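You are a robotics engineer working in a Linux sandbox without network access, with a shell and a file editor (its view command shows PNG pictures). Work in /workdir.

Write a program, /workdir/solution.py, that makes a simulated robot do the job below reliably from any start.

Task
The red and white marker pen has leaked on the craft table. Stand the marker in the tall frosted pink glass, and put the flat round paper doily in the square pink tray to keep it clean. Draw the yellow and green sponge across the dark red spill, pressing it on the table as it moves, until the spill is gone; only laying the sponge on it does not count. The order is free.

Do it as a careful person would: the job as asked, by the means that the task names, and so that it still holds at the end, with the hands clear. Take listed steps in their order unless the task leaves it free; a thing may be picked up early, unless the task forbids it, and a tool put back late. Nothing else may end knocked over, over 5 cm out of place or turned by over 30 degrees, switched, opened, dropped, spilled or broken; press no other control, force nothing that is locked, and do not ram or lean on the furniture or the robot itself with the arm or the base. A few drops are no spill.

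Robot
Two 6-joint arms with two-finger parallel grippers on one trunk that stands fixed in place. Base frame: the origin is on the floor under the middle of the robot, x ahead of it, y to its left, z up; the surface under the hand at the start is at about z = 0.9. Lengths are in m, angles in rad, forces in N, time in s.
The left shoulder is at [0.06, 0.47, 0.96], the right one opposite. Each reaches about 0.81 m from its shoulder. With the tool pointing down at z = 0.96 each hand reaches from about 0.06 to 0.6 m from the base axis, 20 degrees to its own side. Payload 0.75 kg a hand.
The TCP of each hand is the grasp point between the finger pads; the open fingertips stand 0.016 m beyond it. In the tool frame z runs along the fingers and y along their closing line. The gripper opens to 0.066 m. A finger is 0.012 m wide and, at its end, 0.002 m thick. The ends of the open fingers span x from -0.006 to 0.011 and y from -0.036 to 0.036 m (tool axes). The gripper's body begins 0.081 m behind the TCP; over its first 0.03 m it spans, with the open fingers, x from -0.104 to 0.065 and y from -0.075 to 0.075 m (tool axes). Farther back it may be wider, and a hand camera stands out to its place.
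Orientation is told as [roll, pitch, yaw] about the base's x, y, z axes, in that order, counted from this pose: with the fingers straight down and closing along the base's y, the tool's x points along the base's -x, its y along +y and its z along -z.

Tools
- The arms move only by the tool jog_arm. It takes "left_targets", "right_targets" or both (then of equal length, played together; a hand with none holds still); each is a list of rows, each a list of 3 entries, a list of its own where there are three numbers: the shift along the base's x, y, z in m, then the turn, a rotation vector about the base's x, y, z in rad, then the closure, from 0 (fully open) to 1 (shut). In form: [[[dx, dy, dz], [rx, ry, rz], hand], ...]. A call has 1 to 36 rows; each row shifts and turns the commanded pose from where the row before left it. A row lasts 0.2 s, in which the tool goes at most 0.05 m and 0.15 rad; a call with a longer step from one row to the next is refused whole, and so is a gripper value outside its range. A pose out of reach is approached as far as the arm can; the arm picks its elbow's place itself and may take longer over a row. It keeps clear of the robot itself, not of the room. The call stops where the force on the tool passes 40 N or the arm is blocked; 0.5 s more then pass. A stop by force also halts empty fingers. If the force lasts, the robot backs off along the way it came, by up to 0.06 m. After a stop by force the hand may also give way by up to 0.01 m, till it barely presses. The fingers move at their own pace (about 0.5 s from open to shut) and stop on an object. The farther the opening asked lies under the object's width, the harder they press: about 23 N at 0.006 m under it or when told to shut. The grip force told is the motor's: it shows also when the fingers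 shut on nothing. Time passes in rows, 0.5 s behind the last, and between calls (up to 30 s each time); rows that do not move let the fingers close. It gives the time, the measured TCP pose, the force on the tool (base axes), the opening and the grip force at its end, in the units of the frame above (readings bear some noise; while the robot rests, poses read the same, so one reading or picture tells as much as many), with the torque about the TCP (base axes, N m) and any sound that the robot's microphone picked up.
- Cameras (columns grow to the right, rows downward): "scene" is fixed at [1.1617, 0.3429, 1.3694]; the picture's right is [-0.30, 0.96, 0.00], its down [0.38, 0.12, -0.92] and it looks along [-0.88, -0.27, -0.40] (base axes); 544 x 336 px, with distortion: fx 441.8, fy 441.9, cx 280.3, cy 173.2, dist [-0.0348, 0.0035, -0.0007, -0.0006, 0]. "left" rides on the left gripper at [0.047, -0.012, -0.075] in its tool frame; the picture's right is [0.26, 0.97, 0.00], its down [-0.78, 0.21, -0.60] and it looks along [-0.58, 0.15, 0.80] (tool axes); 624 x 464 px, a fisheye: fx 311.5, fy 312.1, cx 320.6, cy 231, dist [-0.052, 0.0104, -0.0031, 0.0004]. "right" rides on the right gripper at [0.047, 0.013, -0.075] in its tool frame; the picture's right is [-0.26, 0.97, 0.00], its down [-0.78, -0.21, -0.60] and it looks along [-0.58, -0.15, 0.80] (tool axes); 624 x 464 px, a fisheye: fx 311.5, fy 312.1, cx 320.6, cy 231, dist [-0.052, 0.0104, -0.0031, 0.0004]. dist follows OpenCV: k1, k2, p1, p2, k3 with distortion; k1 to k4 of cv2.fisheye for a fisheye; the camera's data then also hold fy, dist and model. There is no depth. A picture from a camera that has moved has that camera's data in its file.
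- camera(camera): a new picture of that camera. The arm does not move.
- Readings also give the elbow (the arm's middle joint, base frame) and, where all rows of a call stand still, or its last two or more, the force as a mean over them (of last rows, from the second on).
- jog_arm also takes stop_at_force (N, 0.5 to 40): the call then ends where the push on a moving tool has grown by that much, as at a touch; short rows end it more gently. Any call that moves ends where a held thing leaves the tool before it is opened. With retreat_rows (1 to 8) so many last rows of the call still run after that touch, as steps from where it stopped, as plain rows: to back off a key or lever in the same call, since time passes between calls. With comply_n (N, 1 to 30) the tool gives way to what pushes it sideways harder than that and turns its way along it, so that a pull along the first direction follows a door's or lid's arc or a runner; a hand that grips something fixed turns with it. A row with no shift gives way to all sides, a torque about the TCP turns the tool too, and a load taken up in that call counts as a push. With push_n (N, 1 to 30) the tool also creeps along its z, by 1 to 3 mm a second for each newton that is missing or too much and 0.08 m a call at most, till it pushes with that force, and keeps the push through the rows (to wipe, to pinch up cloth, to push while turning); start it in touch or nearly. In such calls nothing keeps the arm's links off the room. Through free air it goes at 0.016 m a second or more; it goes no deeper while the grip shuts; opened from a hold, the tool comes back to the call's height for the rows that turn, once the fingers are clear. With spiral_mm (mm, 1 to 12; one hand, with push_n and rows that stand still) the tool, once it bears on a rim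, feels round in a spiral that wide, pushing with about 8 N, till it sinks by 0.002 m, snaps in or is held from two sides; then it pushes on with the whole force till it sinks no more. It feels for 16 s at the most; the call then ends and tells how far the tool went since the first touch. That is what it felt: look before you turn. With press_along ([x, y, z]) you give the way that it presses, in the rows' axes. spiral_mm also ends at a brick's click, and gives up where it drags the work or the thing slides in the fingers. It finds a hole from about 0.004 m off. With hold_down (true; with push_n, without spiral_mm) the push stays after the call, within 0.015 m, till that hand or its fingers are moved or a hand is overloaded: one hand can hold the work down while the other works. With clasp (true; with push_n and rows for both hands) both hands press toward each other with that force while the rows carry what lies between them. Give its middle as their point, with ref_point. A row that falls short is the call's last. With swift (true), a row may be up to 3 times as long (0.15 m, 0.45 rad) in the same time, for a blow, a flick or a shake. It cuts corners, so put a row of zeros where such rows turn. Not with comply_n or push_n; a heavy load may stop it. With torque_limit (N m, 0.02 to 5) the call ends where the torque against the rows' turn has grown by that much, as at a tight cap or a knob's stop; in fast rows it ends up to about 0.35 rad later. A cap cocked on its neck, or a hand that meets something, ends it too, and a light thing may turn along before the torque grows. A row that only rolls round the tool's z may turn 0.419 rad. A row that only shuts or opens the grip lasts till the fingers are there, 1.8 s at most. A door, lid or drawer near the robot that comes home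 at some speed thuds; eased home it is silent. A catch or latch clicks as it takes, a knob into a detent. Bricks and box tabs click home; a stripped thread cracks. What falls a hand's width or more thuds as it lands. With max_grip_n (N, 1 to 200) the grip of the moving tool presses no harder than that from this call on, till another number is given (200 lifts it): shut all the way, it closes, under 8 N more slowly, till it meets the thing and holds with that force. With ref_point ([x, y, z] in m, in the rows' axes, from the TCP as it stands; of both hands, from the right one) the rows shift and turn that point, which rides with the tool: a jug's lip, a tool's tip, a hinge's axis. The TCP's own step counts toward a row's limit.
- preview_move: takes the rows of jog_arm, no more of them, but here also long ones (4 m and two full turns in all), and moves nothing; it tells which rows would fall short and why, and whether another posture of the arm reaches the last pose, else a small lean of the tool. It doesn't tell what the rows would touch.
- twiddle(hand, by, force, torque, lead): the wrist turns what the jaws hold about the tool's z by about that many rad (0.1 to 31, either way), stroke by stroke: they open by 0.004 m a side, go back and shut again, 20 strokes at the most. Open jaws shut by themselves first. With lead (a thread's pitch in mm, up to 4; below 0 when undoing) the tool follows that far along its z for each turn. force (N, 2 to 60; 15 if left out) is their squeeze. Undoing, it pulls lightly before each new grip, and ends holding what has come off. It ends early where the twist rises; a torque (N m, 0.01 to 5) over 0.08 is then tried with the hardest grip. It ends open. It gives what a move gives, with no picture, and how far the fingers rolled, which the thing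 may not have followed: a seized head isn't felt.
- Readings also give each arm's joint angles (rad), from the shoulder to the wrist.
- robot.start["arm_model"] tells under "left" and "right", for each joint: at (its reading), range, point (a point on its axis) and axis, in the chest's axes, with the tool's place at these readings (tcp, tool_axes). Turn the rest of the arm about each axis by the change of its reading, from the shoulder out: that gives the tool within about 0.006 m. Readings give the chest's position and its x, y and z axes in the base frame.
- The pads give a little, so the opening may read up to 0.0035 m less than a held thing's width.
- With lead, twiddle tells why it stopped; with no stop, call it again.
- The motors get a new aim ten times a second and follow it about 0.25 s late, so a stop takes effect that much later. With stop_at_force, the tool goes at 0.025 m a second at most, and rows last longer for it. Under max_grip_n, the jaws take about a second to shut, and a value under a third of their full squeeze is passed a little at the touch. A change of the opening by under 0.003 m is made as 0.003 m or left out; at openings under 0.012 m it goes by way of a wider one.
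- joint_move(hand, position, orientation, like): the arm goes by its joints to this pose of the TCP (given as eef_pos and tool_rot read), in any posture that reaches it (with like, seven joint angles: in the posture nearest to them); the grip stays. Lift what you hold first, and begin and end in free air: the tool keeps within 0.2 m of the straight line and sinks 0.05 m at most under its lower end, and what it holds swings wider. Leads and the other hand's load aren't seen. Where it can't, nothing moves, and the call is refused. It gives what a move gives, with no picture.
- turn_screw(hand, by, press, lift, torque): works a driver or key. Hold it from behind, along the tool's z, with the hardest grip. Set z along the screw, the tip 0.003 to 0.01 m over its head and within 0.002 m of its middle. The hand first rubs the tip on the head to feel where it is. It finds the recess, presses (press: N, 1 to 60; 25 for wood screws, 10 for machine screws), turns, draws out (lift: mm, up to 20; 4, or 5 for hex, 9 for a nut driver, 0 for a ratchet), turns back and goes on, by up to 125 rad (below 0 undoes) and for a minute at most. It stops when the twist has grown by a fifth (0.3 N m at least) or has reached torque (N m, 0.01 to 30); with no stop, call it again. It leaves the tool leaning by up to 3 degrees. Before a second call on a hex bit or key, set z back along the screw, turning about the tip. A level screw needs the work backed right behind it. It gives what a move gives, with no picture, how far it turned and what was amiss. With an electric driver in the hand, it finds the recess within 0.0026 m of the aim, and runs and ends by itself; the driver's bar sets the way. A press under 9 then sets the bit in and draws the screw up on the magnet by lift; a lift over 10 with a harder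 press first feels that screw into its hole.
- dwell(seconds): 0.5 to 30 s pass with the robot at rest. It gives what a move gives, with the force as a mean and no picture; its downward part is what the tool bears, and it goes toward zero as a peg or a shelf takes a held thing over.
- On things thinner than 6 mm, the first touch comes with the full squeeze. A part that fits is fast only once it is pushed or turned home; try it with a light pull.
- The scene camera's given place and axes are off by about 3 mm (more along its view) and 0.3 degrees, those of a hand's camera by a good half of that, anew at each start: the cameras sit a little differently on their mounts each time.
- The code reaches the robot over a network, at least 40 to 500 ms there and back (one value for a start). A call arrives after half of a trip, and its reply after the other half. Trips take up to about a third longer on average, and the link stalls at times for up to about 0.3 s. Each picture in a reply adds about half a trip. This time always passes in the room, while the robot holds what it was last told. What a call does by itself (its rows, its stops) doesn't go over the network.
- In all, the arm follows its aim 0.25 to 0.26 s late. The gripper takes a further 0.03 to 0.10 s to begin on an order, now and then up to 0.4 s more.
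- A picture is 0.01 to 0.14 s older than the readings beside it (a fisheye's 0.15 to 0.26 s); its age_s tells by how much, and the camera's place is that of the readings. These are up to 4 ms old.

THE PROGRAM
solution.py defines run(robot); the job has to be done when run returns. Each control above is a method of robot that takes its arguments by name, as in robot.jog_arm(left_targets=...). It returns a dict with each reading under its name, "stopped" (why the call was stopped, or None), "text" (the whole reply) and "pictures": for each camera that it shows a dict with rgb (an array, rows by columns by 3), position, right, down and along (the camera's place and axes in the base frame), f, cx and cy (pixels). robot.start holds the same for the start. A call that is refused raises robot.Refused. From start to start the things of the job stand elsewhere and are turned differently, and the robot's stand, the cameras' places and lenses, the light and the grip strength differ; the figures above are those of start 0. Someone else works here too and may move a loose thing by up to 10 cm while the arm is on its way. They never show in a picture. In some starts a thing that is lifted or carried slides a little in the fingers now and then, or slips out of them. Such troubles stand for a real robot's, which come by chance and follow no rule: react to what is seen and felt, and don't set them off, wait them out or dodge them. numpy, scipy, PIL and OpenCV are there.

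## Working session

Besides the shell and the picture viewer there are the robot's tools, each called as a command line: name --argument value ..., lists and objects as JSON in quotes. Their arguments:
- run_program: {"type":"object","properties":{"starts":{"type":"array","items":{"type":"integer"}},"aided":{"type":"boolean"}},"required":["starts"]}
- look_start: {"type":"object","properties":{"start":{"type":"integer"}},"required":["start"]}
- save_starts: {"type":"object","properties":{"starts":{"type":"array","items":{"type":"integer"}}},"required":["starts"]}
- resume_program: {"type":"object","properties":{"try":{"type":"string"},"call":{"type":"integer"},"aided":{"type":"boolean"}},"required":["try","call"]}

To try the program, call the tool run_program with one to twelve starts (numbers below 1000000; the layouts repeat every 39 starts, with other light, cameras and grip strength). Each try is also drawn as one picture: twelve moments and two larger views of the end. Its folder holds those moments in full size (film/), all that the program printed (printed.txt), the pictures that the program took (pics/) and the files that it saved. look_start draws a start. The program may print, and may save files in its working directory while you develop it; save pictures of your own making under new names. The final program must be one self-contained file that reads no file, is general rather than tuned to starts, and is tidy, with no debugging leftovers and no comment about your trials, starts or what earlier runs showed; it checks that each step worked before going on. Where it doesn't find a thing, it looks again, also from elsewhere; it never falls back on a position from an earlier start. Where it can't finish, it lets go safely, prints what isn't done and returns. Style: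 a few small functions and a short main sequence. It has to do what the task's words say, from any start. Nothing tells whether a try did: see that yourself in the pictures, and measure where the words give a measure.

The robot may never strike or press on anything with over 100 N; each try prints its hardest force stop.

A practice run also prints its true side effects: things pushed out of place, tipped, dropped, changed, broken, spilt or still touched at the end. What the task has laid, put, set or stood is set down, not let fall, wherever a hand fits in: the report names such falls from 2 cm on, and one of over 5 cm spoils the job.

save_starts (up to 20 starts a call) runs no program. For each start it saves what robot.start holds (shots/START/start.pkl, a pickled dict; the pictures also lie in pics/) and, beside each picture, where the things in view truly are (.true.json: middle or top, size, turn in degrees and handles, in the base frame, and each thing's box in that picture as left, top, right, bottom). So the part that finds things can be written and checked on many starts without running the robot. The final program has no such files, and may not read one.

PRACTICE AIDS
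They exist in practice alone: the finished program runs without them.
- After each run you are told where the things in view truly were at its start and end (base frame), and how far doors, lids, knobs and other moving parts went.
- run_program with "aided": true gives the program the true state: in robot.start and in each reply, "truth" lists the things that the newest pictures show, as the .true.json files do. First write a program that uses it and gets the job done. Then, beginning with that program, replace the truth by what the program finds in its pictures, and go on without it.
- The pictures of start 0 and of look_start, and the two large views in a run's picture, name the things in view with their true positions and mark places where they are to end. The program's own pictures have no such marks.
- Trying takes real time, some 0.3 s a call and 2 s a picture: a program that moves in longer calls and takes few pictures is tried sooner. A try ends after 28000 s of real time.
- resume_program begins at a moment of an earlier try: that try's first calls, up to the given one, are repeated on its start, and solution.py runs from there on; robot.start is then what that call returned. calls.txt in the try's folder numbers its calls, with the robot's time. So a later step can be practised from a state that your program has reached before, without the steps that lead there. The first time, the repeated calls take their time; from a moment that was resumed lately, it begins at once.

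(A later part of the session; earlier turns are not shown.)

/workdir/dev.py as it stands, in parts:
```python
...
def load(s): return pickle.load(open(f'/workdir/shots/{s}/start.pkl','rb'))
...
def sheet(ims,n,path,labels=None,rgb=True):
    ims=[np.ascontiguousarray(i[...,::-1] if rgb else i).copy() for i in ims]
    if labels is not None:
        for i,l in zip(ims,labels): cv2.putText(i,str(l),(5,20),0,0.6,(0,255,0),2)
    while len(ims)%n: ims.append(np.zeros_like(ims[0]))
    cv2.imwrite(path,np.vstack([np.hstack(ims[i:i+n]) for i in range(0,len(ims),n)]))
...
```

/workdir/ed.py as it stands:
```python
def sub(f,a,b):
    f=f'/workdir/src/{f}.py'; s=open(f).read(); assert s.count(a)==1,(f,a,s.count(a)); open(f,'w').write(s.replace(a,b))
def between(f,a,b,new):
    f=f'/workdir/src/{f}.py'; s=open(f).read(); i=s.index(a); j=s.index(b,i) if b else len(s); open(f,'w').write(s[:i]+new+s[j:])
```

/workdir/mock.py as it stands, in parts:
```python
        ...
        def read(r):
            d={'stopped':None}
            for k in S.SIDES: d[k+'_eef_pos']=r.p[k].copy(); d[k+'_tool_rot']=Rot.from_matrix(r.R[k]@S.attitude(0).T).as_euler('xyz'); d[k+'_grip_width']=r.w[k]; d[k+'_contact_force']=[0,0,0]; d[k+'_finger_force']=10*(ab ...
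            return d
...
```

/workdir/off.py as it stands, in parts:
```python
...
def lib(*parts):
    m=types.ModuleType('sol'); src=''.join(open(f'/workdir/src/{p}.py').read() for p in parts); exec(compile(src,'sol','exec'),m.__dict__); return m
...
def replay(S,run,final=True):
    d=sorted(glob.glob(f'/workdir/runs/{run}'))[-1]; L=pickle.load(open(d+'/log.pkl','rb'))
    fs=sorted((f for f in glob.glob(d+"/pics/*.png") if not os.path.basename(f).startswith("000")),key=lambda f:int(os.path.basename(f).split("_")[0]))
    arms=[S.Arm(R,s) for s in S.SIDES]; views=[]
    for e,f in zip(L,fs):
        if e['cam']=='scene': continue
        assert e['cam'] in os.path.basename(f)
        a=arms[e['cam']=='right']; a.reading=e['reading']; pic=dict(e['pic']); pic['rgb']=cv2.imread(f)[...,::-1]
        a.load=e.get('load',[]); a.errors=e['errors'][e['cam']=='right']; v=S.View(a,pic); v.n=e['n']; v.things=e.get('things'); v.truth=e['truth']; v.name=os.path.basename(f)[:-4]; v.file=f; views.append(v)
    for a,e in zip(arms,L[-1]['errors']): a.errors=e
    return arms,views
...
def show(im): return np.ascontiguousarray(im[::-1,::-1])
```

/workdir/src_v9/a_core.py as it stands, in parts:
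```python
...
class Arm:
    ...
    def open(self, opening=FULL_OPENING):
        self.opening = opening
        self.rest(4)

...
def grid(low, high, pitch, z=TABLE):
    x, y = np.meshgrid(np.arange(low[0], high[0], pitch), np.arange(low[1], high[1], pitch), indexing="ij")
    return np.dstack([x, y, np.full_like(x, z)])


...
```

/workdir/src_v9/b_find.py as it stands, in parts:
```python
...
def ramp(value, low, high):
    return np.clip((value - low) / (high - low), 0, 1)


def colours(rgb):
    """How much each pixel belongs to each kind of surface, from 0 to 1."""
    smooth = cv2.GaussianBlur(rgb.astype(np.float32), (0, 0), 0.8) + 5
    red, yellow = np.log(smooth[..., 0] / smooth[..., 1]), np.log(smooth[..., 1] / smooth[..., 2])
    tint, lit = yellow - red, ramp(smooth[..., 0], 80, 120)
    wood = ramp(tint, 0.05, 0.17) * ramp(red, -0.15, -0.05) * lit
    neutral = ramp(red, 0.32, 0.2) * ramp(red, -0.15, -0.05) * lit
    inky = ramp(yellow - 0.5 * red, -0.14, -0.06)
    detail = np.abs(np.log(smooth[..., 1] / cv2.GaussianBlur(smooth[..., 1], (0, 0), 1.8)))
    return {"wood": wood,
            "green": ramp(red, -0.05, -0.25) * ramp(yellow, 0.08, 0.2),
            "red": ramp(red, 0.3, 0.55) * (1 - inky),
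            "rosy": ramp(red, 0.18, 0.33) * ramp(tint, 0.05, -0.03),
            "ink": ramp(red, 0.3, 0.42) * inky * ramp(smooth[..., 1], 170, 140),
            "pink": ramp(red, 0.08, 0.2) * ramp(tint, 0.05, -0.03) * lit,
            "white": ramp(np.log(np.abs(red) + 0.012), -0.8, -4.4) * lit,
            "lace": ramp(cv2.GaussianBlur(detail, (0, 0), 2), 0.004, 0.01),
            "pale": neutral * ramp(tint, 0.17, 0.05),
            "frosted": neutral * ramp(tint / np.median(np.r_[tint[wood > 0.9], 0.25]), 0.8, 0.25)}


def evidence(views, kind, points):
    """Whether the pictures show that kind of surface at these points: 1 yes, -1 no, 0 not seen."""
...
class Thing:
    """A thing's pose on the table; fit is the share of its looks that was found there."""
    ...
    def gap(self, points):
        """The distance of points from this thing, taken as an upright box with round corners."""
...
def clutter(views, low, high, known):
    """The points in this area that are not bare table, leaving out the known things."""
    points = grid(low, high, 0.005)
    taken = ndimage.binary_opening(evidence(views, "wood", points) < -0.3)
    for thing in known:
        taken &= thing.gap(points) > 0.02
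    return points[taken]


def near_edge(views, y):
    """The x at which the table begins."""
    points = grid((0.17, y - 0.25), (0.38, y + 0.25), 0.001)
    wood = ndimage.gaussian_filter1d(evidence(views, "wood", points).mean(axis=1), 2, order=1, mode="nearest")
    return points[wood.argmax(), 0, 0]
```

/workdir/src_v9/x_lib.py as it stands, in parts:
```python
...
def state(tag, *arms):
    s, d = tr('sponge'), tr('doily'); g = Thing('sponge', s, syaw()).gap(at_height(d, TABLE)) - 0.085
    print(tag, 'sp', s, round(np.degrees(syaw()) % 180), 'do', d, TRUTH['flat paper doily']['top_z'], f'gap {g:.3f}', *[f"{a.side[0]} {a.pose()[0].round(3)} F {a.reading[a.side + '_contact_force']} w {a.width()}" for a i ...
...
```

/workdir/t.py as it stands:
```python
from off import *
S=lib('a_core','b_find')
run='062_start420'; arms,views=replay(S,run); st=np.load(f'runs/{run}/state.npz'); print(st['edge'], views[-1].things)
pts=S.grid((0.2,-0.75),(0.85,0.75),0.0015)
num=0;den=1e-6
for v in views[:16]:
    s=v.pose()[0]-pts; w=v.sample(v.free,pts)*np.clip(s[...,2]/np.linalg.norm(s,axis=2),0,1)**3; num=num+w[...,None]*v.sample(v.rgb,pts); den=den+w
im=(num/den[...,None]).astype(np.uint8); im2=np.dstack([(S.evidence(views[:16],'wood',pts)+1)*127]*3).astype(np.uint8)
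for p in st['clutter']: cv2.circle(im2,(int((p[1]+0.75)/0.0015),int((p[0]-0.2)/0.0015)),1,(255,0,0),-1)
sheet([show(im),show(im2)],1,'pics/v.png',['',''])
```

```bash
cd /workdir; cat src/d_steps.py
```

```text
# ---------------------------------------------------------------- picking up and setting down

OPENINGS = {"marker": 0.045, "tray": 0.035}  # before and after the grip


def marker_grips(marker, behind=0.0):
    """Grips so far behind the marker's middle, leaning toward either end."""
    for end, askew, lean in itertools.product((0, 1), (0, -0.12, 0.12, -0.25, 0.25), np.arange(0.15, 0.9, 0.1)):
        axes = attitude(marker.yaw + end * np.pi + askew, lean)
        position = marker.place - behind * toward(marker.yaw + end * np.pi) - axes @ (0.003, 0, FINGERTIP - 0.008)
        position[2] = TABLE + 0.003 - (axes @ (0.011, 0, FINGERTIP))[2]
        yield Option(position, axes, -0.06 * axes[:, 2], -0.05 * end - 1.2 * abs(askew) - 0.4 * abs(lean - 0.45))


def tray_grips(tray, doily):
    """Pinches on a wall, best on the doily's side: lifted there, the tray does not drag the doily along."""
    for side, along, lean in itertools.product(range(4), (-1, 1), (0.0, 0.15, 0.3, 0.45)):
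        out = tray.yaw + side * np.pi / 2
        axes = attitude(out + along * np.pi / 2, lean)
        position = tray.place + 0.096 * toward(out) + 0.008 * UP - axes @ (0.011, 0, FINGERTIP)
        facing = toward(out) @ toward(bearing(doily.place - tray.place))
        yield Option(position, axes, 0.07 * UP, min(facing, 0.6) - 0.2 * lean)


def pick(table, arm, name, grips):
    """Close the fingers on a thing, by the best of its grips."""
    table.find(arm, name)
    arm.open(OPENINGS[name])
    position, axes = table.approach(arm, name, grips)
    arm.settle(position + 0.025 * UP, axes, within=0.002)
    if table.refit(name, [arm.look()], 0).fit < 0.05:
        raise Failed(f"the {name} is no longer under the fingers")
    arm.settle(position, axes, step=0.01)
    thing, (half_length, half_width, height, _) = table.things[name], SIZES[name]
    table.homes.setdefault(name, thing)
    spine = line(half_width - half_length, half_length - half_width, 11)[:, None] * toward(thing.yaw)
    arm.take(name, thing.place + height / 2 * UP + spine, min(half_width, 0.03))


def set_down(table, arm, goal):
    position, axes = carried(*arm.source, table.things[arm.held], goal)
    if arm.held == "tray":
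        arm.settle(arm.source[0] + 0.014 * UP, within=0.004, step=0.01)
    else:
        table.travel(arm, position + 0.03 * UP, axes, lowest=0.96)
    arm.settle(position + 0.014 * UP, axes, within=0.004, step=0.015)
    arm.settle(position, axes, step=0.01)
    table.let_go(arm, OPENINGS[arm.held])
    arm.shift(0.07 * UP)
    arm.open()


def move_thing(table, name, goal):
    """Set a thing at another place, with the arm that does it best."""
    def grips(arm, thing):
        options = marker_grips(thing) if name == "marker" else tray_grips(thing, table.things["doily"])
        return [grip for grip in options if ease(arm.side, *carried(grip.position, grip.axes, thing, goal)) > 0]

    arm = max(table.arms, key=lambda each: table.rate(each, grips(each, table.things[name]), name)[0])
    pick(table, arm, name, lambda thing: grips(arm, thing))
    set_down(table, arm, goal)
    if not table.find(arm, name).is_near(goal, 0.03, 0.35):
        raise Failed(f"the {name} did not stay where it was set")


def tray_home(table):
    """Put the tray back where it was, if it has been handled."""
    if "tray" in table.homes and not table.find(table.left, "tray").is_near(table.homes["tray"], 0.03, 0.35):
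        move_thing(table, "tray", table.homes["tray"])


# ---------------------------------------------------------------- the marker

PEN_HALF, PEN_GRIP = 0.0675, 0.054  # from the pen's middle to its ends, and to where it is gripped
GLASS_TOP, GLASS_FLOOR = TABLE + 0.115, TABLE + 0.009

# A held pen in the tool's axes: its free end, and the way from the fingers to that end.
Pen = namedtuple("Pen", "tip way")


def end_grips(marker):
    return marker_grips(marker, PEN_GRIP)


def pen_in_hand(table, arm):
    """See by its red ends and pale barrel how the pen sits in the fingers, in which it may have swung or slid."""
    view, marker, (start, first), (position, axes) = arm.look(), table.things["marker"], arm.source, arm.pose()
    capward = -np.sign(marker.local(start)[0])
    pivot = first.T @ (marker.place + 0.009 * UP - PEN_GRIP * capward * toward(marker.yaw) - start) * (1, 0, 1)
    swings, slides = np.mgrid[-0.4:1.3:0.01, -0.014:0.02:0.001].reshape(2, -1, 1)
    ways = Rotation.from_rotvec(swings * (0, 1, 0)).apply(first.T @ toward(bearing(np.cross(first[:, 1], UP))))
    middles, faces = pivot + (PEN_GRIP + slides) * ways, np.cross((0, 1, 0), ways)
    faces *= np.sign(faces @ (view.mount[0] - pivot))[:, None]

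    # Marks along the side that faces the camera and past its end, then one on the gripped end and one beside it.
    marks = np.arange(-0.0665, 0.085, 0.002)
    parts = [marks > PEN_HALF, (capward * marks > 0.024) | (capward * marks < -0.059), True]
    rosy, pale = np.r_[np.select(parts, (-0.5, 1, -0.25)), 4, -4], np.r_[np.select(parts, (-0.2, 0, 0.25)), 0, 0]
    along, across = np.r_[marks, -PEN_HALF, -PEN_HALF], np.r_[np.full(len(marks), 0.007), -0.006, -0.012]
    points = middles[:, None] + along[:, None] * ways[:, None] + across[:, None] * faces[:, None]
    shares = colours(view.rgb)
    shares["rosy"] = cv2.morphologyEx(shares["rosy"], cv2.MORPH_CLOSE, np.ones((1, 15)))  # across streaks of glare
    red, white = (2 * view.sample(shares[kind], position + points @ axes.T) - 1 for kind in ("rosy", "frosted"))
    fits = (red @ rosy + np.minimum(white, -red) @ pale) / np.abs([rosy, pale]).sum()
    best = np.argmax(fits - 0.15 * swings[:, 0] ** 2)
    pen = Pen(middles[best] + PEN_HALF * ways[best], ways[best])
    dev("pen", round(fits[best], 2), swings[best].round(2), slides[best].round(3), "mid", position + axes @ middles[best], (axes @ pen.way).round(2), dev_truth("marker"))
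    if fits[best] < 0.45 or not arm.holding():
        raise Failed("the marker is not seen in the hand")
    arm.load = [(*(pen.tip - back * pen.way), 0.012) for back in line(0.007, 0.128, 11)]
    return pen


def upright(heading, pen):
    """Tool axes at which the held pen points straight down."""
    return attitude(heading, np.arctan2(pen.way[2], -pen.way[0]) - np.pi / 2)


def insertions(glass, pen):
    """Poses with the pen in the glass; on the way in, the glass shows in the gap between the fingers."""
    for heading in np.arange(0, 2 * np.pi, 0.2):
        axes = upright(heading, pen)
        position = at_height(glass.place, GLASS_FLOOR + 0.006) - axes @ pen.tip
        offset = 0.125 * UP + 0.04 * axes[:, 1] - 0.04 * toward(heading)
        yield Option(position, axes, offset, min(ease("right", position + offset, axes), 0.4))


def hang_over_glass(table, arm):
    """Bring the held pen upright over the glass; returns the pose at which it is in."""
    pen = pen_in_hand(table, arm)
    _, axes = table.approach(arm, "glass", lambda glass: insertions(glass, pen))
    heading, mouth = bearing(np.cross(axes[:, 1], UP)), at_height(table.things["glass"].place, GLASS_TOP + 0.015)
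    for _ in range(4):
        aimed, axes = pen, upright(heading, pen)
        if ease(arm.side, mouth - axes @ pen.tip, axes) < -0.05:
            break
        arm.settle(mouth - axes @ pen.tip, axes, within=0.002)
        pen = pen_in_hand(table, arm)
        if np.linalg.norm(pen.tip - aimed.tip) < 0.004:
            return at_height(mouth, GLASS_FLOOR + 0.006) - axes @ pen.tip, axes
        arm.shift(0.03 * UP)
    raise Failed("the marker does not hold still in the fingers")


def marker_stands(table, arm):
    """Whether the marker's red end shows just above the glass from two sides; from a third it may glare."""
    place, sightings = table.things["glass"].place, 0
    for view in table.looks(arm, place + 0.08 * UP):
        top = match("standing marker", [view], place - 0.015, place + 0.015)
        dev("top", top)
        sightings += top.fit > 0.3
        if sightings == 2:
            table.things["marker"] = Thing("standing marker", place)
            return True
    return False


def lift_marker(table, arm):
    """Raise the marker a little, and bring it in from the table's edge, over which it could fall."""
    arm.shift(0.05 * UP)
    start, axes = arm.pose()
    for inside, aside in itertools.product((0.14, 0.1, 0.06), (0, 0.04, -0.04, 0.08, -0.08)):
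        spot = np.array([table.edge + inside, start[1] + aside, start[2]])
        way = [(place, axes) for place in line(start, spot)]
        if spot[0] > start[0] and ease(arm.side, spot, axes) > 0.1 and table.room(arm, way[2:], load=arm.load) > 0.02:
            arm.move(spot + 0.01 * UP, step=0.025)
            break


def stand_marker(table):
    arm = table.right
    if table.things["glass"].gap(table.things["marker"].place) < 0.06 and marker_stands(table, arm):
        return
    if table.rate(arm, end_grips(table.things["marker"]), "marker")[0] < 0.25:
        handy = table.free_place("marker", lambda goal: table.rate(arm, end_grips(goal), "marker")[0] > 0.5)
        move_thing(table, "marker", handy)
    table.find(arm, "glass", least=2)
    pick(table, arm, "marker", end_grips)
    lift_marker(table, arm)
    position, axes = hang_over_glass(table, arm)
    position[2] = max(position[2], GLASS_TOP + 0.018)
    arm.settle(position + 0.06 * UP, axes, within=0.004)
    arm.settle(position, axes, within=0.004)
    table.let_go(arm, 0.04)
    arm.shift(-0.05 * axes[:, 2] + 0.03 * UP)
    arm.shift(0.06 * UP)
    arm.open()
    if not marker_stands(table, arm):
        raise Failed("the marker does not stand in the glass")


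# ---------------------------------------------------------------- the sponge and the spill

FINGER_GAP = 0.026  # between the fingertips that press on the sponge
LAG = 0.01  # how far a drawing hand trails its command, and would spring on as it lifts
RUB = 0.04  # how far the sponge is to travel over each bit of ink


def waypoints(start, goal, pitch):
    count = int(np.linalg.norm(goal.place - start.place) / pitch) + 2
    places, yaws = np.linspace(start.place, goal.place, count), np.linspace(start.yaw, goal.yaw, count)
    return [Thing(start.name, place, yaw) for place, yaw in zip(places, yaws)]


def paired(table):
    """Whether the sponge lies on the doily, which may then cling to it."""
    return table.may_cling and table.things["sponge"].gap(table.things["doily"].place) < DOILY_RADIUS + 0.005


def trailing(table, pose):
    """Where a doily that clings to the sponge is when the sponge has come to this pose."""
    return Thing("doily", carried(table.things["doily"].place, np.eye(3), table.things["sponge"], pose)[0])


def train(table, pose):
    return [pose, trailing(table, pose)] if paired(table) else [pose]


def way_is_free(table, sponge, goal, leeway=0.001):
    """Whether the sponge can go straight to the goal, pushing nothing aside and taking the doily over no ink."""
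    def gaps(things):
        points = np.concatenate([thing.footprint() for thing in things])
        return ([other.gap(points).min() - 0.012 for other in table.others(*(thing.name for thing in things))]
                + [doily.gap(table.ink).min(initial=1) - 0.003 for doily in things[1:]])

    least = np.minimum(gaps(train(table, sponge)), 0.001) - leeway
    return all(np.all(gaps(train(table, pose)) >= least) for pose in waypoints(sponge, goal, 0.03)[:0:-1])


def sponge_presses(table, arm, sponge, goal):
    """Poses from which two fingertips draw the sponge to the goal; pressed behind its middle, it does not roll."""
    spot = sponge.place - 0.025 * toward(bearing(goal.place - sponge.place) - (goal.yaw - sponge.yaw) / 2)
    for heading, lean in itertools.product(sponge.yaw + np.arange(24) * np.pi / 12, (0.15, 0.3, 0.45, 0.6, 0.75)):
        axes = attitude(heading, lean)
        tips = spot + np.outer((-1, 1), (FINGER_GAP / 2 + 0.002) * axes[:, 1])
        if sponge.gap(tips).max() < -0.003 and tips[:, 0].min() > table.edge + 0.008:
            position = spot + 0.0255 * UP - axes @ (0.009, 0, FINGERTIP)
            poses = [carried(position, axes, sponge, pose) for pose in waypoints(sponge, goal, 0.03)]
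            slack = min(ease(arm.side, *pose) for pose in (poses[-1], poses[len(poses) // 2]))
            if slack > 0.05 and table.room(arm, poses, "sponge") > 0.008:
                yield Option(position, axes, 0.05 * UP, min(slack, 0.25) - 0.3 * lean)


def drawing_arm(table, sponge, goal):
    """The arm that can best draw the sponge straight to the goal, if either can."""
    if not way_is_free(table, sponge, goal):
        return None
    worths = [table.rate(arm, sponge_presses(table, arm, sponge, goal), "sponge")[0] for arm in table.arms]
    return table.arms[np.argmax(worths)] if max(worths) > -np.inf else None


def stroke(table, arm, goal):
    """Press the sponge on the table and draw it to the goal; returns the poses that it was seen to go between."""
    arm.open()
    position, axes = table.approach(arm, "sponge", lambda sponge: sponge_presses(table, arm, sponge, goal))
    sponge = table.things["sponge"]
    table.homes.setdefault("sponge", sponge)
    if not way_is_free(table, sponge, goal, 0.008):
        return sponge, sponge
    arm.open(FINGER_GAP)
    arm.settle(position + 0.025 * UP, axes, within=0.002)
    arm.settle(position, axes, within=0.002, step=0.008)
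    for pose in waypoints(sponge, goal, 0.025)[1:] + [goal]:
        arm.move(*carried(position, axes, sponge, pose), step=0.012)
        dev("drag", pose.place[:2].round(3), dev_truth("sponge"))
    arm.shift(-LAG * toward(bearing(goal.place - sponge.place)))
    arm.shift(0.06 * UP)
    arm.open()
    moved = {thing.name: thing for thing in train(table, goal)}
    table.things.update(moved)
    table.find(arm, "sponge")
    if "doily" in moved:
        table.find(table.nearer_arm(moved["doily"].place), "doily")
    return sponge, table.things["sponge"]


def draw_sponge(table, goal):
    """Draw the sponge to the goal, straight or round a corner."""
    for _ in range(5):
        sponge = table.things["sponge"]
        if sponge.is_near(goal, 0.015, 0.3):
            return
        aside = toward(bearing(goal.place - sponge.place) + np.pi / 2)
        corners = [Thing("sponge", (sponge.place + goal.place) / 2 + distance * sign * aside, goal.yaw)
                   for distance in (0.03, 0.06, 0.09, 0.13) for sign in (1, -1)]
        for stop in (goal, *(corner for corner in corners if corner.place[0] > table.edge + 0.05)):
            arm = drawing_arm(table, sponge, stop)
            if arm and (stop is goal or drawing_arm(table, stop, goal)):
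                stroke(table, arm, stop)
                break
        else:
            raise Failed("there is no way to draw the sponge along")
    raise Failed("the sponge does not follow the fingers")


def sponge_home(table):
    """Draw the sponge back to where it was, but not over the table's edge."""
    if "sponge" in table.homes:
        home = table.homes["sponge"]
        table.find(table.nearer_arm(table.things["sponge"].place), "sponge")
        inward = np.clip(table.edge + 0.01 - home.footprint()[:, 0].min(), 0, 0.02)
        draw_sponge(table, Thing("sponge", home.place + (inward, 0, 0), home.yaw))


def rubbing(start, goal, points):
    """How far the sponge travels over each of these points on a stroke."""
    covered = [pose.gap(points) < -0.007 for pose in waypoints(start, goal, 0.01)]
    return np.mean(covered, axis=0) * np.linalg.norm(goal.place - start.place)


def best_stroke(table, ink, wanted):
    """The arm and the goal of the stroke that gives the ink most of the rubbing it wants, and can be undone."""
    sponge = table.things["sponge"]
    home = table.homes.get("sponge", sponge)
    yaw = home.yaw + sum(angle(doily.place - home.place, doily.place - table.spill.mean(axis=0))
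                         for doily in train(table, home)[1:])  # a doily that clings is kept behind the sponge
    places = grid(ink.min(axis=0) - 0.06, ink.max(axis=0) + 0.06, 0.015).reshape(-1, 3)
    goals = [Thing("sponge", place, yaw) for place in places if place[0] > table.edge + 0.05]

    def worth(goal):
        gain = np.minimum(rubbing(sponge, goal, ink), wanted).sum() / wanted.sum()
        return gain - 0.3 * np.linalg.norm(goal.place - sponge.place) if gain else -1

    for goal in sorted(goals, key=worth, reverse=True):
        arm = drawing_arm(table, sponge, goal)
        if arm and drawing_arm(table, goal, sponge):
            return arm, goal
    raise Failed("there is no way to draw the sponge to the spill")


def stains(table):
    """The points round the spill's place that show ink, looked at from two sides."""
    low, high = table.spill.min(axis=0), table.spill.max(axis=0)
    views = list(itertools.islice(table.looks(table.nearer_arm(low + high), (low + high) / 2), 2))
    spots = ink_spots(views, low - 0.05, high + 0.05, table.others("glass", "doily"))
    dev("stains", [(len(s), s.mean(axis=0)[:2].round(3).tolist()) for s in spots])
    return np.concatenate([np.zeros((0, 3)), *spots])


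def wipe_spill(table):
    """Draw the sponge to and fro until it has passed over all the ink, take it away, and look."""
    table.find(table.nearer_arm(table.things["sponge"].place), "sponge")
    table.ink = ink = stains(table)[::3]
    wanted = np.full(len(ink), RUB)
    for _ in range(8):
        if len(table.ink):
            wanted = np.maximum(wanted - rubbing(*stroke(table, *best_stroke(table, ink, wanted)), ink), 0)
            table.ink = ink[wanted > RUB / 2]
    sponge_home(table)
    if len(stains(table)):
        raise Failed("some of the spill is left")


def tidy_up(table):
    tray_home(table)
    sponge_home(table)
```

```bash
cd /workdir; cat src/e_doily.py; ./final.sh; python3 t.py
```

```text
# ---------------------------------------------------------------- the doily

INSIDE_EDGE = 0.042  # how far from the table's edge the doily's middle is to lie for the pinch


def sideways(heading, pitch):
    """Tool axes with the fingers one above the other, pointing to the heading and down by the pitch."""
    return attitude(heading, np.pi / 2 - pitch, np.pi / 2)


def edge_pinches(place, edge):
    """Pinches on the part of a doily at this place that hangs over the table's edge."""
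    for heading in line(-0.5, 0.5, 11):
        axes = sideways(heading, 0.25)
        tips = place - toward(heading) * (place[0] - edge + 0.012 + 0.01 * abs(heading)) / np.cos(heading)
        position, offset = tips - FINGERTIP * axes[:, 2], -0.055 * toward(heading)
        if min(ease("left", position + step, axes) for step in (offset, 0.1 * UP)) > 0.1:
            yield Option(position, axes, offset, -0.3 * abs(heading))


def doily_route(table):
    """Points on a way from the doily to the table's edge: one that needs little cleared away, and is short."""
    doily, home = table.things["doily"], table.homes.get("tray", table.things["tray"])

    def worth(way):
        gaps = {name: thing.gap(way).min() - DOILY_RADIUS for name, thing in table.things.items()}
        return (min(gaps["glass"], gaps["marker"], 0.03), min(home.gap(way[-1]) - DOILY_RADIUS, 0.015),
                int(gaps["sponge"] > 0.012) + int(gaps["tray"] > 0.012), -np.linalg.norm(way[-1] - way[0]))

    ends = [np.array([table.edge + INSIDE_EDGE, y, TABLE]) for y in np.arange(-0.15, 0.3, 0.01)]
    return max((np.linspace(doily.place, end, 12) for end in ends if any(edge_pinches(end, table.edge))), key=worth)


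def doily_presses(spot, by):
    """Poses with the fingertips on this spot of the doily, from which they can slide it by that much."""
    radial = bearing(spot + by / 2 - shoulder("left"))
    for askew, lean in itertools.product((0, -0.5, 0.5), (0.0, 0.15, 0.3, 0.45, 0.6)):
        axes = attitude(radial + askew, lean)
        position = spot - axes @ (0.011, 0, FINGERTIP)
        if ease("left", position + by, axes) > 0.1:
            yield Option(position, axes, -0.06 * axes[:, 2], -0.3 * lean - 0.1 * abs(askew))


def slide(arm, position, axes, by):
    """Bear on what lies under this pose with the fingers shut, and slide it along."""
    arm.open(0)
    arm.settle(position + 0.006 * UP, axes)
    for _ in range(4):
        if arm.pressure() < 15:
            arm.shift(-0.0045 * UP)
    for _ in range(2):
        arm.shift(at_height(position + by - arm.pose()[0], 0), step=0.012)
    arm.shift(0.07 * UP)
    arm.open()


def slide_doily(table, goal):
    planned = table.things["doily"]
    position, axes = table.approach(table.left, "doily", lambda doily: doily_presses(doily.place, goal - doily.place))
    if table.things["doily"].is_near(planned, 0.02, 1):
        slide(table.left, position, axes, goal - table.things["doily"].place)
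        table.things["doily"] = Thing("doily", goal)


def clear_of(places, thing, margin):
    """Whether a doily at these places keeps that far from the thing."""
    return np.min(thing.gap(places)) > DOILY_RADIUS + margin


def free_doily(table):
    """Draw the sponge off the doily, unless a tug shows that the doily clings to it."""
    while paired(table):
        spot = table.find(table.left, "doily").place
        if not clear_of(spot, table.find(table.left, "tray"), 0.004):
            move_thing(table, "tray", table.free_place("tray", lambda goal: clear_of(spot, goal, 0.03)))
        sponge = table.things["sponge"]
        off = table.free_place("sponge", lambda goal: goal.gap(spot) > sponge.gap(spot) + 0.02
                               and drawing_arm(table, sponge, goal))
        before, after = stroke(table, drawing_arm(table, sponge, off), off)
        if after.gap(spot) < before.gap(spot) + 0.012:
            raise Failed("the sponge does not follow the fingers")
        if paired(table) and after.gap(table.things["doily"].place) < before.gap(spot) + 0.006:
            print("The doily clings to the sponge: the two are moved together, and the sponge stays on the tray's rim")
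            table.homes["sponge"] = after
            return
    table.may_cling = False


def doily_to_edge(table):
    """Clear a way and slide the doily along it, until it hangs over the table's edge."""
    for _ in range(8):
        doily = table.find(table.left, "doily")
        if doily.place[0] < table.edge + INSIDE_EDGE + 0.012 and any(edge_pinches(doily.place, table.edge)):
            return
        tray, sponge = table.find(table.left, "tray"), table.things["sponge"]
        route = doily_route(table)
        dev("route", route[-1])
        if not clear_of(route, tray, 0.004):
            move_thing(table, "tray", table.free_place("tray", lambda goal: clear_of(route, goal, 0.015)))
        elif not clear_of(route, sponge, 0.004):
            draw_sponge(table, table.free_place("sponge", lambda goal: clear_of(route, goal, 0.025)
                                                and drawing_arm(table, sponge, goal)))
        else:
            slide_doily(table, route[-1])
    raise Failed("the doily could not be slid to the table's edge")


def pinch(table, arm, options, opening):
    """Bring the open fingers over and under what hangs over the edge; returns how far the doily's middle lies ahead."""
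    arm.open(opening)
    position, axes, offset, _ = table.best(arm, options, "sponge" if paired(table) else None)
    table.travel(arm, position + offset + 0.05 * UP, axes)
    for share in (1, 0.7, 0.4, 0):
        arm.settle(position + share * offset, axes, within=0.004 if share else 0.003)
    return np.linalg.norm((table.things["doily"].place - position - FINGERTIP * axes[:, 2])[:2])


def disc(middle, *directions):
    """Points that fill a doily which lies along these two directions."""
    return middle + np.concatenate([ring(radius, int(500 * radius)) for radius in (0.08, 0.055, 0.03)]) @ directions


def pick_doily(table, arm):
    ahead = pinch(table, arm, edge_pinches(table.find(arm, "doily").place, table.edge), 0.045)
    position, axes = arm.pose()
    arm.take("doily", disc(position + (FINGERTIP + ahead) * axes[:, 2], axes[:, 0], axes[:, 2]), 0.007)
    table.doily_lifted = True
    arm.shift(0.07 * UP + 0.016 * toward(bearing(axes[:, 2])))
    return ahead


def layings(tray, ahead):
    """Poses at which the held doily slopes down onto the middle of the tray."""
    for askew in np.arange(0.15, 2.2, 0.15):
        heading = bearing(tray.place - shoulder("left")) + askew
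        axes = sideways(heading, 0.7)
        position = tray.place - ahead * toward(heading) + 0.022 * UP - FINGERTIP * axes[:, 2]
        yield Option(position, axes, 0.13 * UP, -0.1 * abs(askew - 1.1))


def lay_doily(table, arm, ahead):
    position, axes = table.approach(arm, "tray", lambda tray: layings(tray, ahead))
    arm.settle(position + 0.07 * UP, axes, within=0.005)
    arm.settle(position, axes, step=0.01)
    if not arm.holding():
        raise Failed("the doily has slipped out of the fingers")
    table.let_go(arm, 0.02)
    arm.shift(-0.045 * toward(bearing(axes[:, 2])) + 0.025 * UP, step=0.008)
    arm.shift(0.08 * UP)
    arm.open()


def doily_near_tray(table):
    """Whether the doily shows in or beside the tray from some side; from others it may glare."""
    for view in table.looks(table.left, table.things["tray"].place):
        tray = table.refit("tray", [view], 0.05)
        doily = match("laid doily", [view], tray.place - 0.18, tray.place + 0.18)
        dev("laid", doily, dev_doily())
        if doily.fit > (0.28 if doily.is_near(tray, 0.08, np.inf) else 0.37):
            table.things.update(tray=tray, doily=Thing("doily", doily.place))
            return True
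    return False


def doily_in_tray(table):
    """Whether the doily has come down inside the tray. If it lies across a wall, it is slid in, or else off."""
    for tolerance in (0.025,) if paired(table) else (0.012, 0.014, 0.025, 0.025):
        if not doily_near_tray(table):
            break
        tray, doily = table.things["tray"], table.things["doily"]
        if np.abs(tray.local(doily.place)).max() < tolerance:
            return True
        if clear_of(doily.place, tray, 0) or paired(table):
            break
        inward = toward(bearing(tray.place - doily.place))
        if tray.gap(doily.place) < 0:
            spot, by = doily.place + 0.055 * inward + 0.004 * UP, tray.place - doily.place
        else:
            spot, by = doily.place - 0.04 * inward, (tray.gap(doily.place) - DOILY_RADIUS - 0.03) * inward
        position, axes, offset, _ = table.best(table.left, doily_presses(spot, by), "tray")
        table.travel(table.left, position + offset, axes)
        slide(table.left, position, axes, by)
    return False


def sponge_pinches(table, sponge, depth=0.004, slack=0.1, askews=(0, -0.15, 0.15, -0.3, 0.3)):
    """Pinches, at least so deep, on a sponge that hangs over the table's edge with the doily behind it."""
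    inward = bearing(trailing(table, sponge).place - sponge.place)
    for heading in inward + np.array(askews):
        axes, offset = sideways(heading, 0.25), -0.07 * toward(heading)
        beyond = sponge.place[0] - table.edge + 0.007 + 0.01 * abs(heading)
        tips = sponge.place - toward(inward) * beyond / np.cos(inward)
        position = tips + 0.016 * UP - FINGERTIP * axes[:, 2]
        if (abs(inward) < 0.7 and sponge.gap(tips - depth * toward(heading)) < 0
                and min(ease("left", position + step, axes) for step in (0, offset, 0.2 * UP)) > slack):
            yield Option(position, axes, offset, -abs(heading - inward))


def edge_stroke(table, sponge, home):
    """The arm and the goal of the next stroke toward the edge; a large turn is made short of it."""
    inward = trailing(table, sponge).place - sponge.place
    goals = [Thing("sponge", (table.edge + x, y), sponge.yaw + angle(inward, toward(heading)))
             for x in (0.011, 0.018) for y in np.arange(-0.1, 0.2, 0.01) for heading in line(-0.4, 0.2, 7)]
    goals.sort(key=lambda goal: np.linalg.norm(goal.place - sponge.place) + 0.05 * abs(goal.yaw - sponge.yaw))
    for goal in goals:
        if any(sponge_pinches(table, goal, 0.011, 0.48, [0])) and clear_of(trailing(table, goal).place, home, 0.02):
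            for short in (0.04, 0) if abs(goal.yaw - sponge.yaw) > 0.4 else (0,):
                stop = Thing("sponge", goal.place + (short, 0, 0), goal.yaw)
                if arm := drawing_arm(table, sponge, stop):
                    return arm, stop
    raise Failed("there is no way to draw the sponge to the table's edge")


def pair_to_edge(table):
    """Draw the sponge, and the doily with it, until the sponge hangs over the table's edge."""
    home = table.homes.get("tray", table.things["tray"])
    for depth in (0.008, 0.008, 0.008, 0.006, 0.005, 0.004):  # if it comes no farther, a shallower pinch will do
        sponge, doily = table.find(table.left, "sponge"), table.things["doily"]
        if clear_of(doily.place, table.things["tray"], 0):  # else it has just been seen, across a wall
            doily = table.find(table.left, "doily")
        if not paired(table):
            raise Failed("the doily has come off the sponge")
        if any(sponge_pinches(table, sponge, depth)) and clear_of(doily.place, home, 0.004):
            return
        stroke(table, *edge_stroke(table, sponge, home))
    raise Failed("the sponge does not follow the fingers")


def letting_down(tray, heading, ahead, askew):
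    """Poses that let the doily down from the held sponge onto its far rim, then tilt the sponge off the fingers."""
    for slope, tilt in [(slope, 0.15) for slope in line(1.35, 0, 8)] + [(0, 0.55)]:
        spin = turn(0, 0, heading) @ turn(0, tilt, 0)
        rim = tray.place + turn(0, 0, heading) @ (DOILY_RADIUS * (1 - 2 * np.cos(slope)) + 0.006, 0,
                                                  DOILY_RADIUS * 2 * np.sin(slope) + 0.019)
        axes = spin @ sideways(askew, 0.25)
        yield rim + spin @ (DOILY_RADIUS - ahead, 0, 0.016) - FINGERTIP * axes[:, 2], axes


def pair_layings(tray, ahead, askew):
    """Poses at which the held sponge lies over a corner of the tray, and the doily inside it."""
    for corner, off in itertools.product(range(4), line(-0.3, 0.3, 7)):
        way = list(letting_down(tray, tray.yaw + (corner + 0.5) * np.pi / 2 + off, ahead, askew))
        (first, axes), (last, _) = way[0], way[-2]
        slack = min(ease("left", *pose) for pose in way)
        if slack > 0:
            yield Option(last, axes, first - last + 0.02 * UP, min(slack, 0.15) - 0.7 * abs(off))


def carry_pair(table, arm):
    """Lift the sponge with the doily hanging from it, and let the doily down into the tray."""
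    sponge, doily = table.things["sponge"], table.things["doily"]
    ahead = pinch(table, arm, sponge_pinches(table, sponge), FULL_OPENING)
    inward = bearing(doily.place - sponge.place)
    askew, hanging = angle(toward(inward), arm.pose()[1][:, 2]), sideways(inward, 1.1)
    middle = doily.place + DOILY_RADIUS * (hanging[:, 2] - toward(inward))
    arm.take("sponge", disc(middle, hanging[:, 2], hanging[:, 0]), 0.007, opening=0.012)
    table.doily_lifted = True
    arm.shift(0.2 * UP)
    position, _ = table.approach(arm, "tray", lambda tray: pair_layings(tray, ahead, askew))
    tray = table.things["tray"]
    for position, axes in letting_down(tray, bearing(tray.place - position), ahead, askew):
        arm.settle(position, axes, within=0.005, step=0.012)
        dev("lower", dev_truth("sponge"), dev_doily())
    table.let_go(arm)
    dev("open", dev_truth("sponge"), dev_doily())
    table.homes.pop("sponge", None)
    table.things["doily"] = Thing("doily", tray.place)
    for back in (0.025, 0.06):  # out and down: a finger that rose would take the sponge along
        arm.settle(position - back * (toward(bearing(axes[:, 2])) + 0.2 * UP), axes, within=0.005, step=0.008)
        dev("back", dev_truth("sponge"), dev_doily())
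    arm.shift(0.1 * UP)
    dev("back", dev_truth("sponge"), dev_doily())


def put_doily(table):
    if table.doily_lifted and doily_in_tray(table):
        return
    if paired(table):
        pair_to_edge(table)
        tray_home(table)
        carry_pair(table, table.left)
    else:
        doily_to_edge(table)
        tray_home(table)
        lay_doily(table, table.left, pick_doily(table, table.left))
    if not doily_in_tray(table):
        raise Failed("the doily does not lie in the tray")
1327 lines
big match 27
big pen_in_hand 26
0.28000000000000014 {'marker': ('marker', array([ 0.5592, -0.2008,  0.9   ]), np.float64(0.360407346410204)), 'sponge': ('sponge', array([ 0.3939, -0.0811,  0.9   ]), np.float64(-0.17879632679489774)), 'tray': ('tray', array([0.4447, 0.1342, 0.9   ]), np.float64(-0.5827963267948966)), 'glass': ('glass', array([ 0.37  , -0.3796,  0.9   ]), np.float64(0.0)), 'doily': ('doily', array([0.4365, 0.0496, 0.9   ]), np.float64(0.0))}
```

View /workdir/pics/v.png

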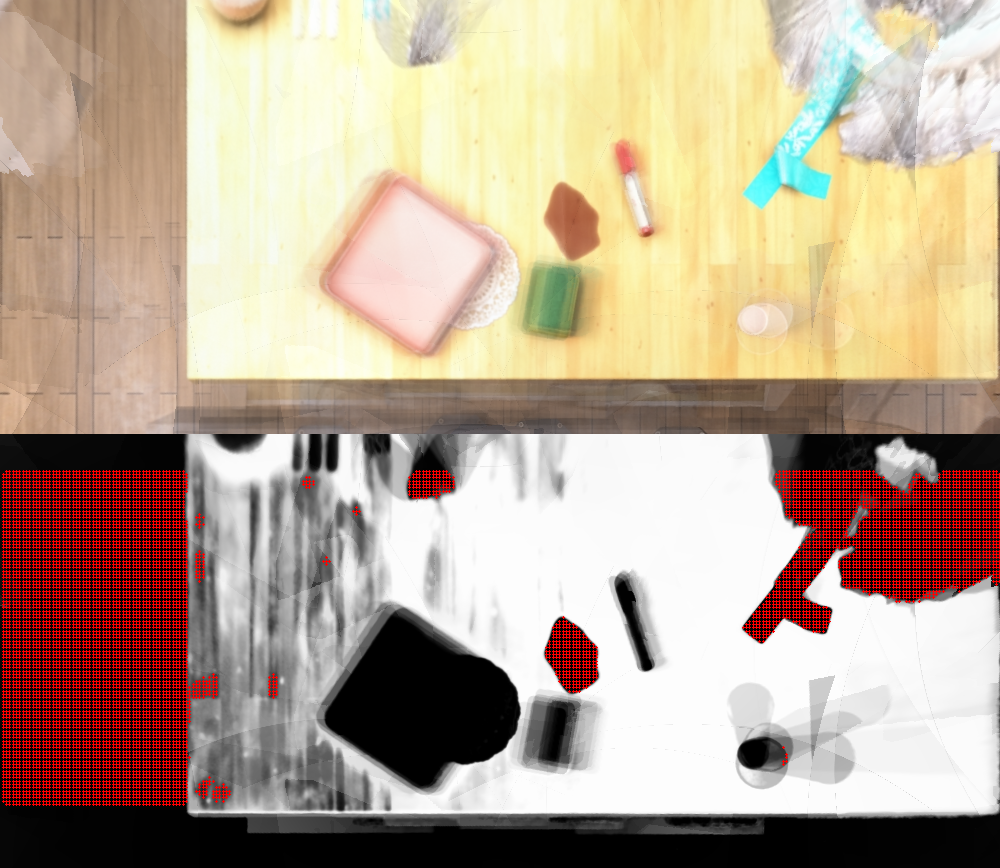

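```bash
cd /workdir; cp -r src src_v10; python3 - <<'P'
from ed import *
sub('b_find','''    return {"wood": wood,
''','''    return {"wood": wood,
            "bare": np.maximum(wood, 0.5 * ramp(smooth.min(axis=2), 220, 240)),  # glare tells neither way
''')
sub('b_find','evidence(views, "wood", points) < -0.3','evidence(views, "bare", points) < -0.3')
P
cat > t.py <<'P'
from off import *
from multiprocessing import Pool
S=lib('a_core','b_find')
def one(run):
    try:
        arms,views=replay(S,run); st=np.load(f'runs/{run}/state.npz'); edge=float(st['edge'])
    except Exception as e: return None
    th=[v.things for v in views if v.things]
    if not th: return None
    known=[S.Thing(*t) for t in th[0].values()]
    out=[]
    pts=S.grid((edge+0.015,-0.75),(0.8,0.75),0.005)
    for kind in('wood','bare'):
        e=S.evidence(views[:16],kind,pts); t=S.ndimage.binary_opening(e<-0.3)
        for k in known: t&=k.gap(pts)>0.02
        out.append(t)
    im=np.zeros(pts.shape,np.uint8); im[...,0]=out[0]*255; im[...,1]=out[1]*255; im[...,2]=out[1]*255
    return run,out[0].sum(),out[1].sum(),im
runs=sorted(os.path.basename(d) for d in glob.glob('runs/0[456]*_start*') if os.path.exists(d+'/state.npz') and os.path.exists(d+'/log.pkl'))
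print(len(runs))
with Pool(6) as p: res=[r for r in p.map(one,runs[::-1][:36]) if r]
for r in res: print(r[:3],end=' ')
sheet([show(cv2.copyMakeBorder(r[3],115-r[3].shape[0],2,2,2,cv2.BORDER_CONSTANT,value=(0,0,255))) for r in res],4,'pics/v.png',[r[0][9:] for r in res])
P
nproc; time python3 t.py
```

```text
2
1
('062_start420', np.int64(8616), np.int64(7606)) 
real	0m2.261s
user	0m2.198s
sys	0m0.163s
```

View /workdir/pics/v.png

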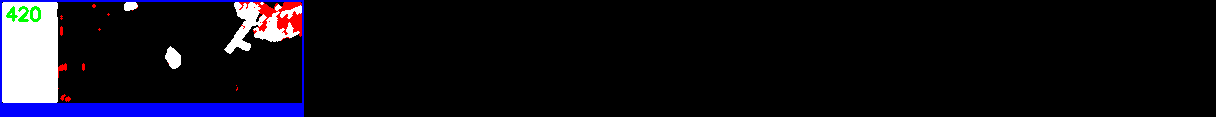

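```bash
cd /workdir; ls -d runs/*/log.pkl | sed 's/runs.//; s/_start.*//' | uniq -c | tr '\n' ' '; python3 - <<'P'
s=open('t.py').read()
s=s.replace("; st=np.load(f'runs/{run}/state.npz'); edge=float(st['edge'])","; edge=S.near_edge(views[:16],0.05); assert len(views)>16")
s=s.replace(" if os.path.exists(d+'/state.npz') and "," if ").replace("Pool(6)","Pool(2)").replace("[:36]","[:44]").replace("print(r[:3],end=' ')","print(r[0],int(r[1]),int(r[2]),end='; ')")
open('t.py','w').write(s)
P
time python3 t.py
```

```text
      4 012      12 013       2 014       2 015       4 016       2 017       3 018       4 019       3 020       4 021       6 022       4 023       3 024       2 025       2 026       2 027       2 028       2 029       2 030       2 031       2 032       2 033       2 034       4 035       2 036       2 037       4 038       6 039       6 041       6 042       4 043       6 044      12 045      12 046       4 047       3 048      12 049      10 053       3 055       4 056       2 057       2 058       8 059       1 062 95
062_start420 8616 7606; 059_start389 8645 8315; 059_start385 9308 8581; 059_start350 8625 8177; 059_start349 9883 9813; 059_start347 10050 9813; 059_start346 9201 8804; 059_start320 8743 8591; 059_start315 10531 10317; 058_start311 10685 8092; 058_start307 9391 9370; 057_start311 10633 8035; 057_start307 9390 9379; 056_start311 10641 8116; 056_start310 9952 9884; 056_start307 9411 9393; 056_start281 8660 8590; 055_start311 10637 8063; 055_start310 9945 9879; 055_start307 9395 9366; 053_start256 9206 7483; 053_start254 10377 9658; 053_start246 8438 7893; 053_start243 9873 9624; 053_start237 10699 10625; 053_start232 9854 9462; 053_start229 9187 9170; 053_start225 8323 7806; 053_start216 10149 9361; 053_start206 9854 9831; 049_start150 9636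 9565; 049_start149 10012 9759; 049_start146 9080 8174; 049_start145 10028 9699; 049_start144 10254 9799; 049_start143 9817 9624; 049_start142 9876 9118; 049_start141 10856 10595; 049_start140 10430 10342; 049_start139 8493 8094; 049_start137 10458 10284; 049_start136 8561 8404; 048_start7 9976 9756; 048_start22 9646 8513; 
real	1m35.885s
user	2m45.563s
sys	0m6.061s
```

View /workdir/pics/v.png

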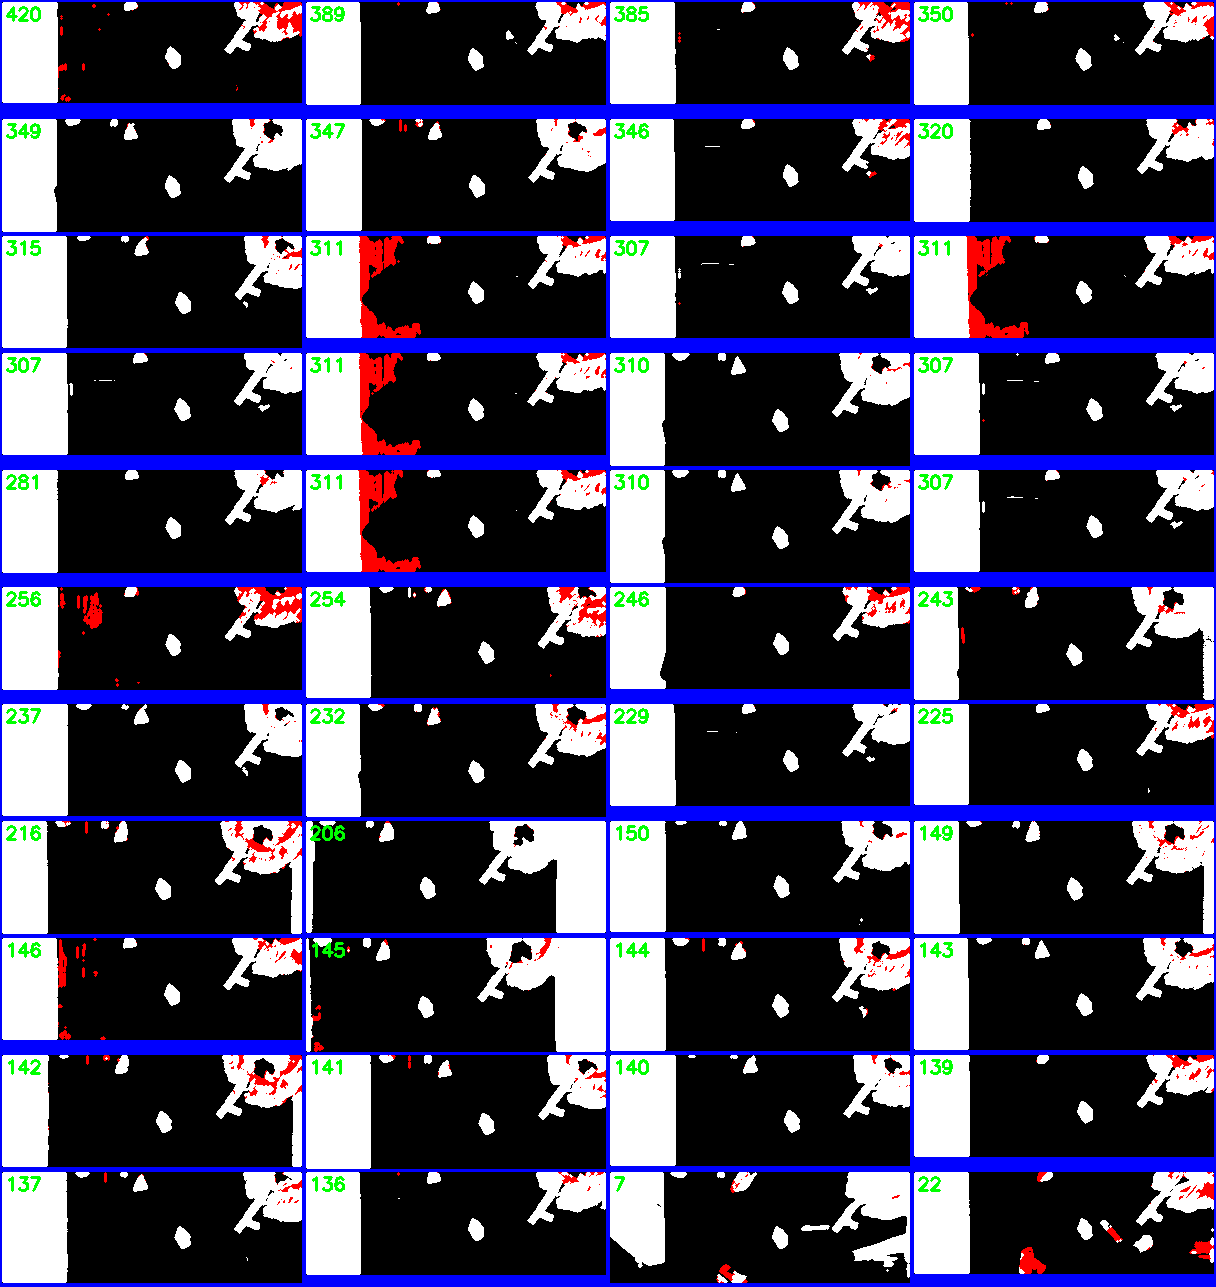

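```bash
cd /workdir; python3 - <<'P'
from ed import *
sub('b_find','''    taken = ndimage.binary_opening(evidence(views, "bare", points) < -0.3)
    for thing in known:
        taken &= thing.gap(points) > 0.02
    return points[taken]
''','''    taken = evidence(views, "bare", points) < -0.3
    for thing in known:
        taken &= thing.gap(points) > 0.02
    return points[ndimage.binary_opening(taken)]
''')
P
./final.sh; cp solution.py final_v3.py; grep -n "def clutter" -A8 solution.py
```

```text
1328 lines
big match 27
big pen_in_hand 26
452:def clutter(views, low, high, known):
453-    """The points in this area that are not bare table, leaving out the known things."""
454-    points = grid(low, high, 0.005)
455-    taken = evidence(views, "bare", points) < -0.3
456-    for thing in known:
457-        taken &= thing.gap(points) > 0.02
458-    return points[ndimage.binary_opening(taken)]
459-
460-
```

run_program --starts '[420]'

```text
start 420: the program ran to its end; ended at 674 s after 457 calls; force stops 0; side effects: none; picture: runs/063_start420/film.png
truly, at the start (base frame, m): marker pen middle [0.555, -0.201, 0.909], turned 18.0 degrees; pink tumbler top [0.365, -0.378, 0.909], turned 123.0 degrees; flat paper doily middle [0.431, 0.049, 0.9], its own corners [[0.479, 0.119, 0.9], [0.361, 0.098, 0.9], [0.382, -0.02, 0.9], [0.5, 0.001, 0.9]], 100% lying open; doily tray middle [0.44, 0.136, 0.911], turned 56.0 degrees; sponge middle [0.389, -0.08, 0.916]; frosted glass middle [0.365, -0.378, 0.958], turned 123.0 degrees
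truly, at the end (base frame, m): marker pen middle [0.361, -0.38, 0.976], turned -60.0 degrees; pink tumbler top [0.365, -0.378, 0.909], turned 123.0 degrees; flat paper doily middle [0.432, 0.129, 0.905], its own corners [[0.457, 0.21, 0.904], [0.351, 0.154, 0.91], [0.407, 0.048, 0.905], [0.513, 0.104, 0.904]], 100% lying open; doily tray middle [0.436, 0.136, 0.911], turned 56.0 degrees; sponge middle [0.389, -0.08, 0.916]; frosted glass middle [0.365, -0.378, 0.958], turned 123.0 degrees; hanging ribbon middle [0.632, -0.457, 0.921], its own corners [[0.53, -0.392, 0.9], [0.554, -0.362, 0.9], [0.582, -0.497, 0.9], [0.545, -0.488, 0.9]], 54% lying open
Could not stand the marker in the glass: the marker is no longer under the fingers
```

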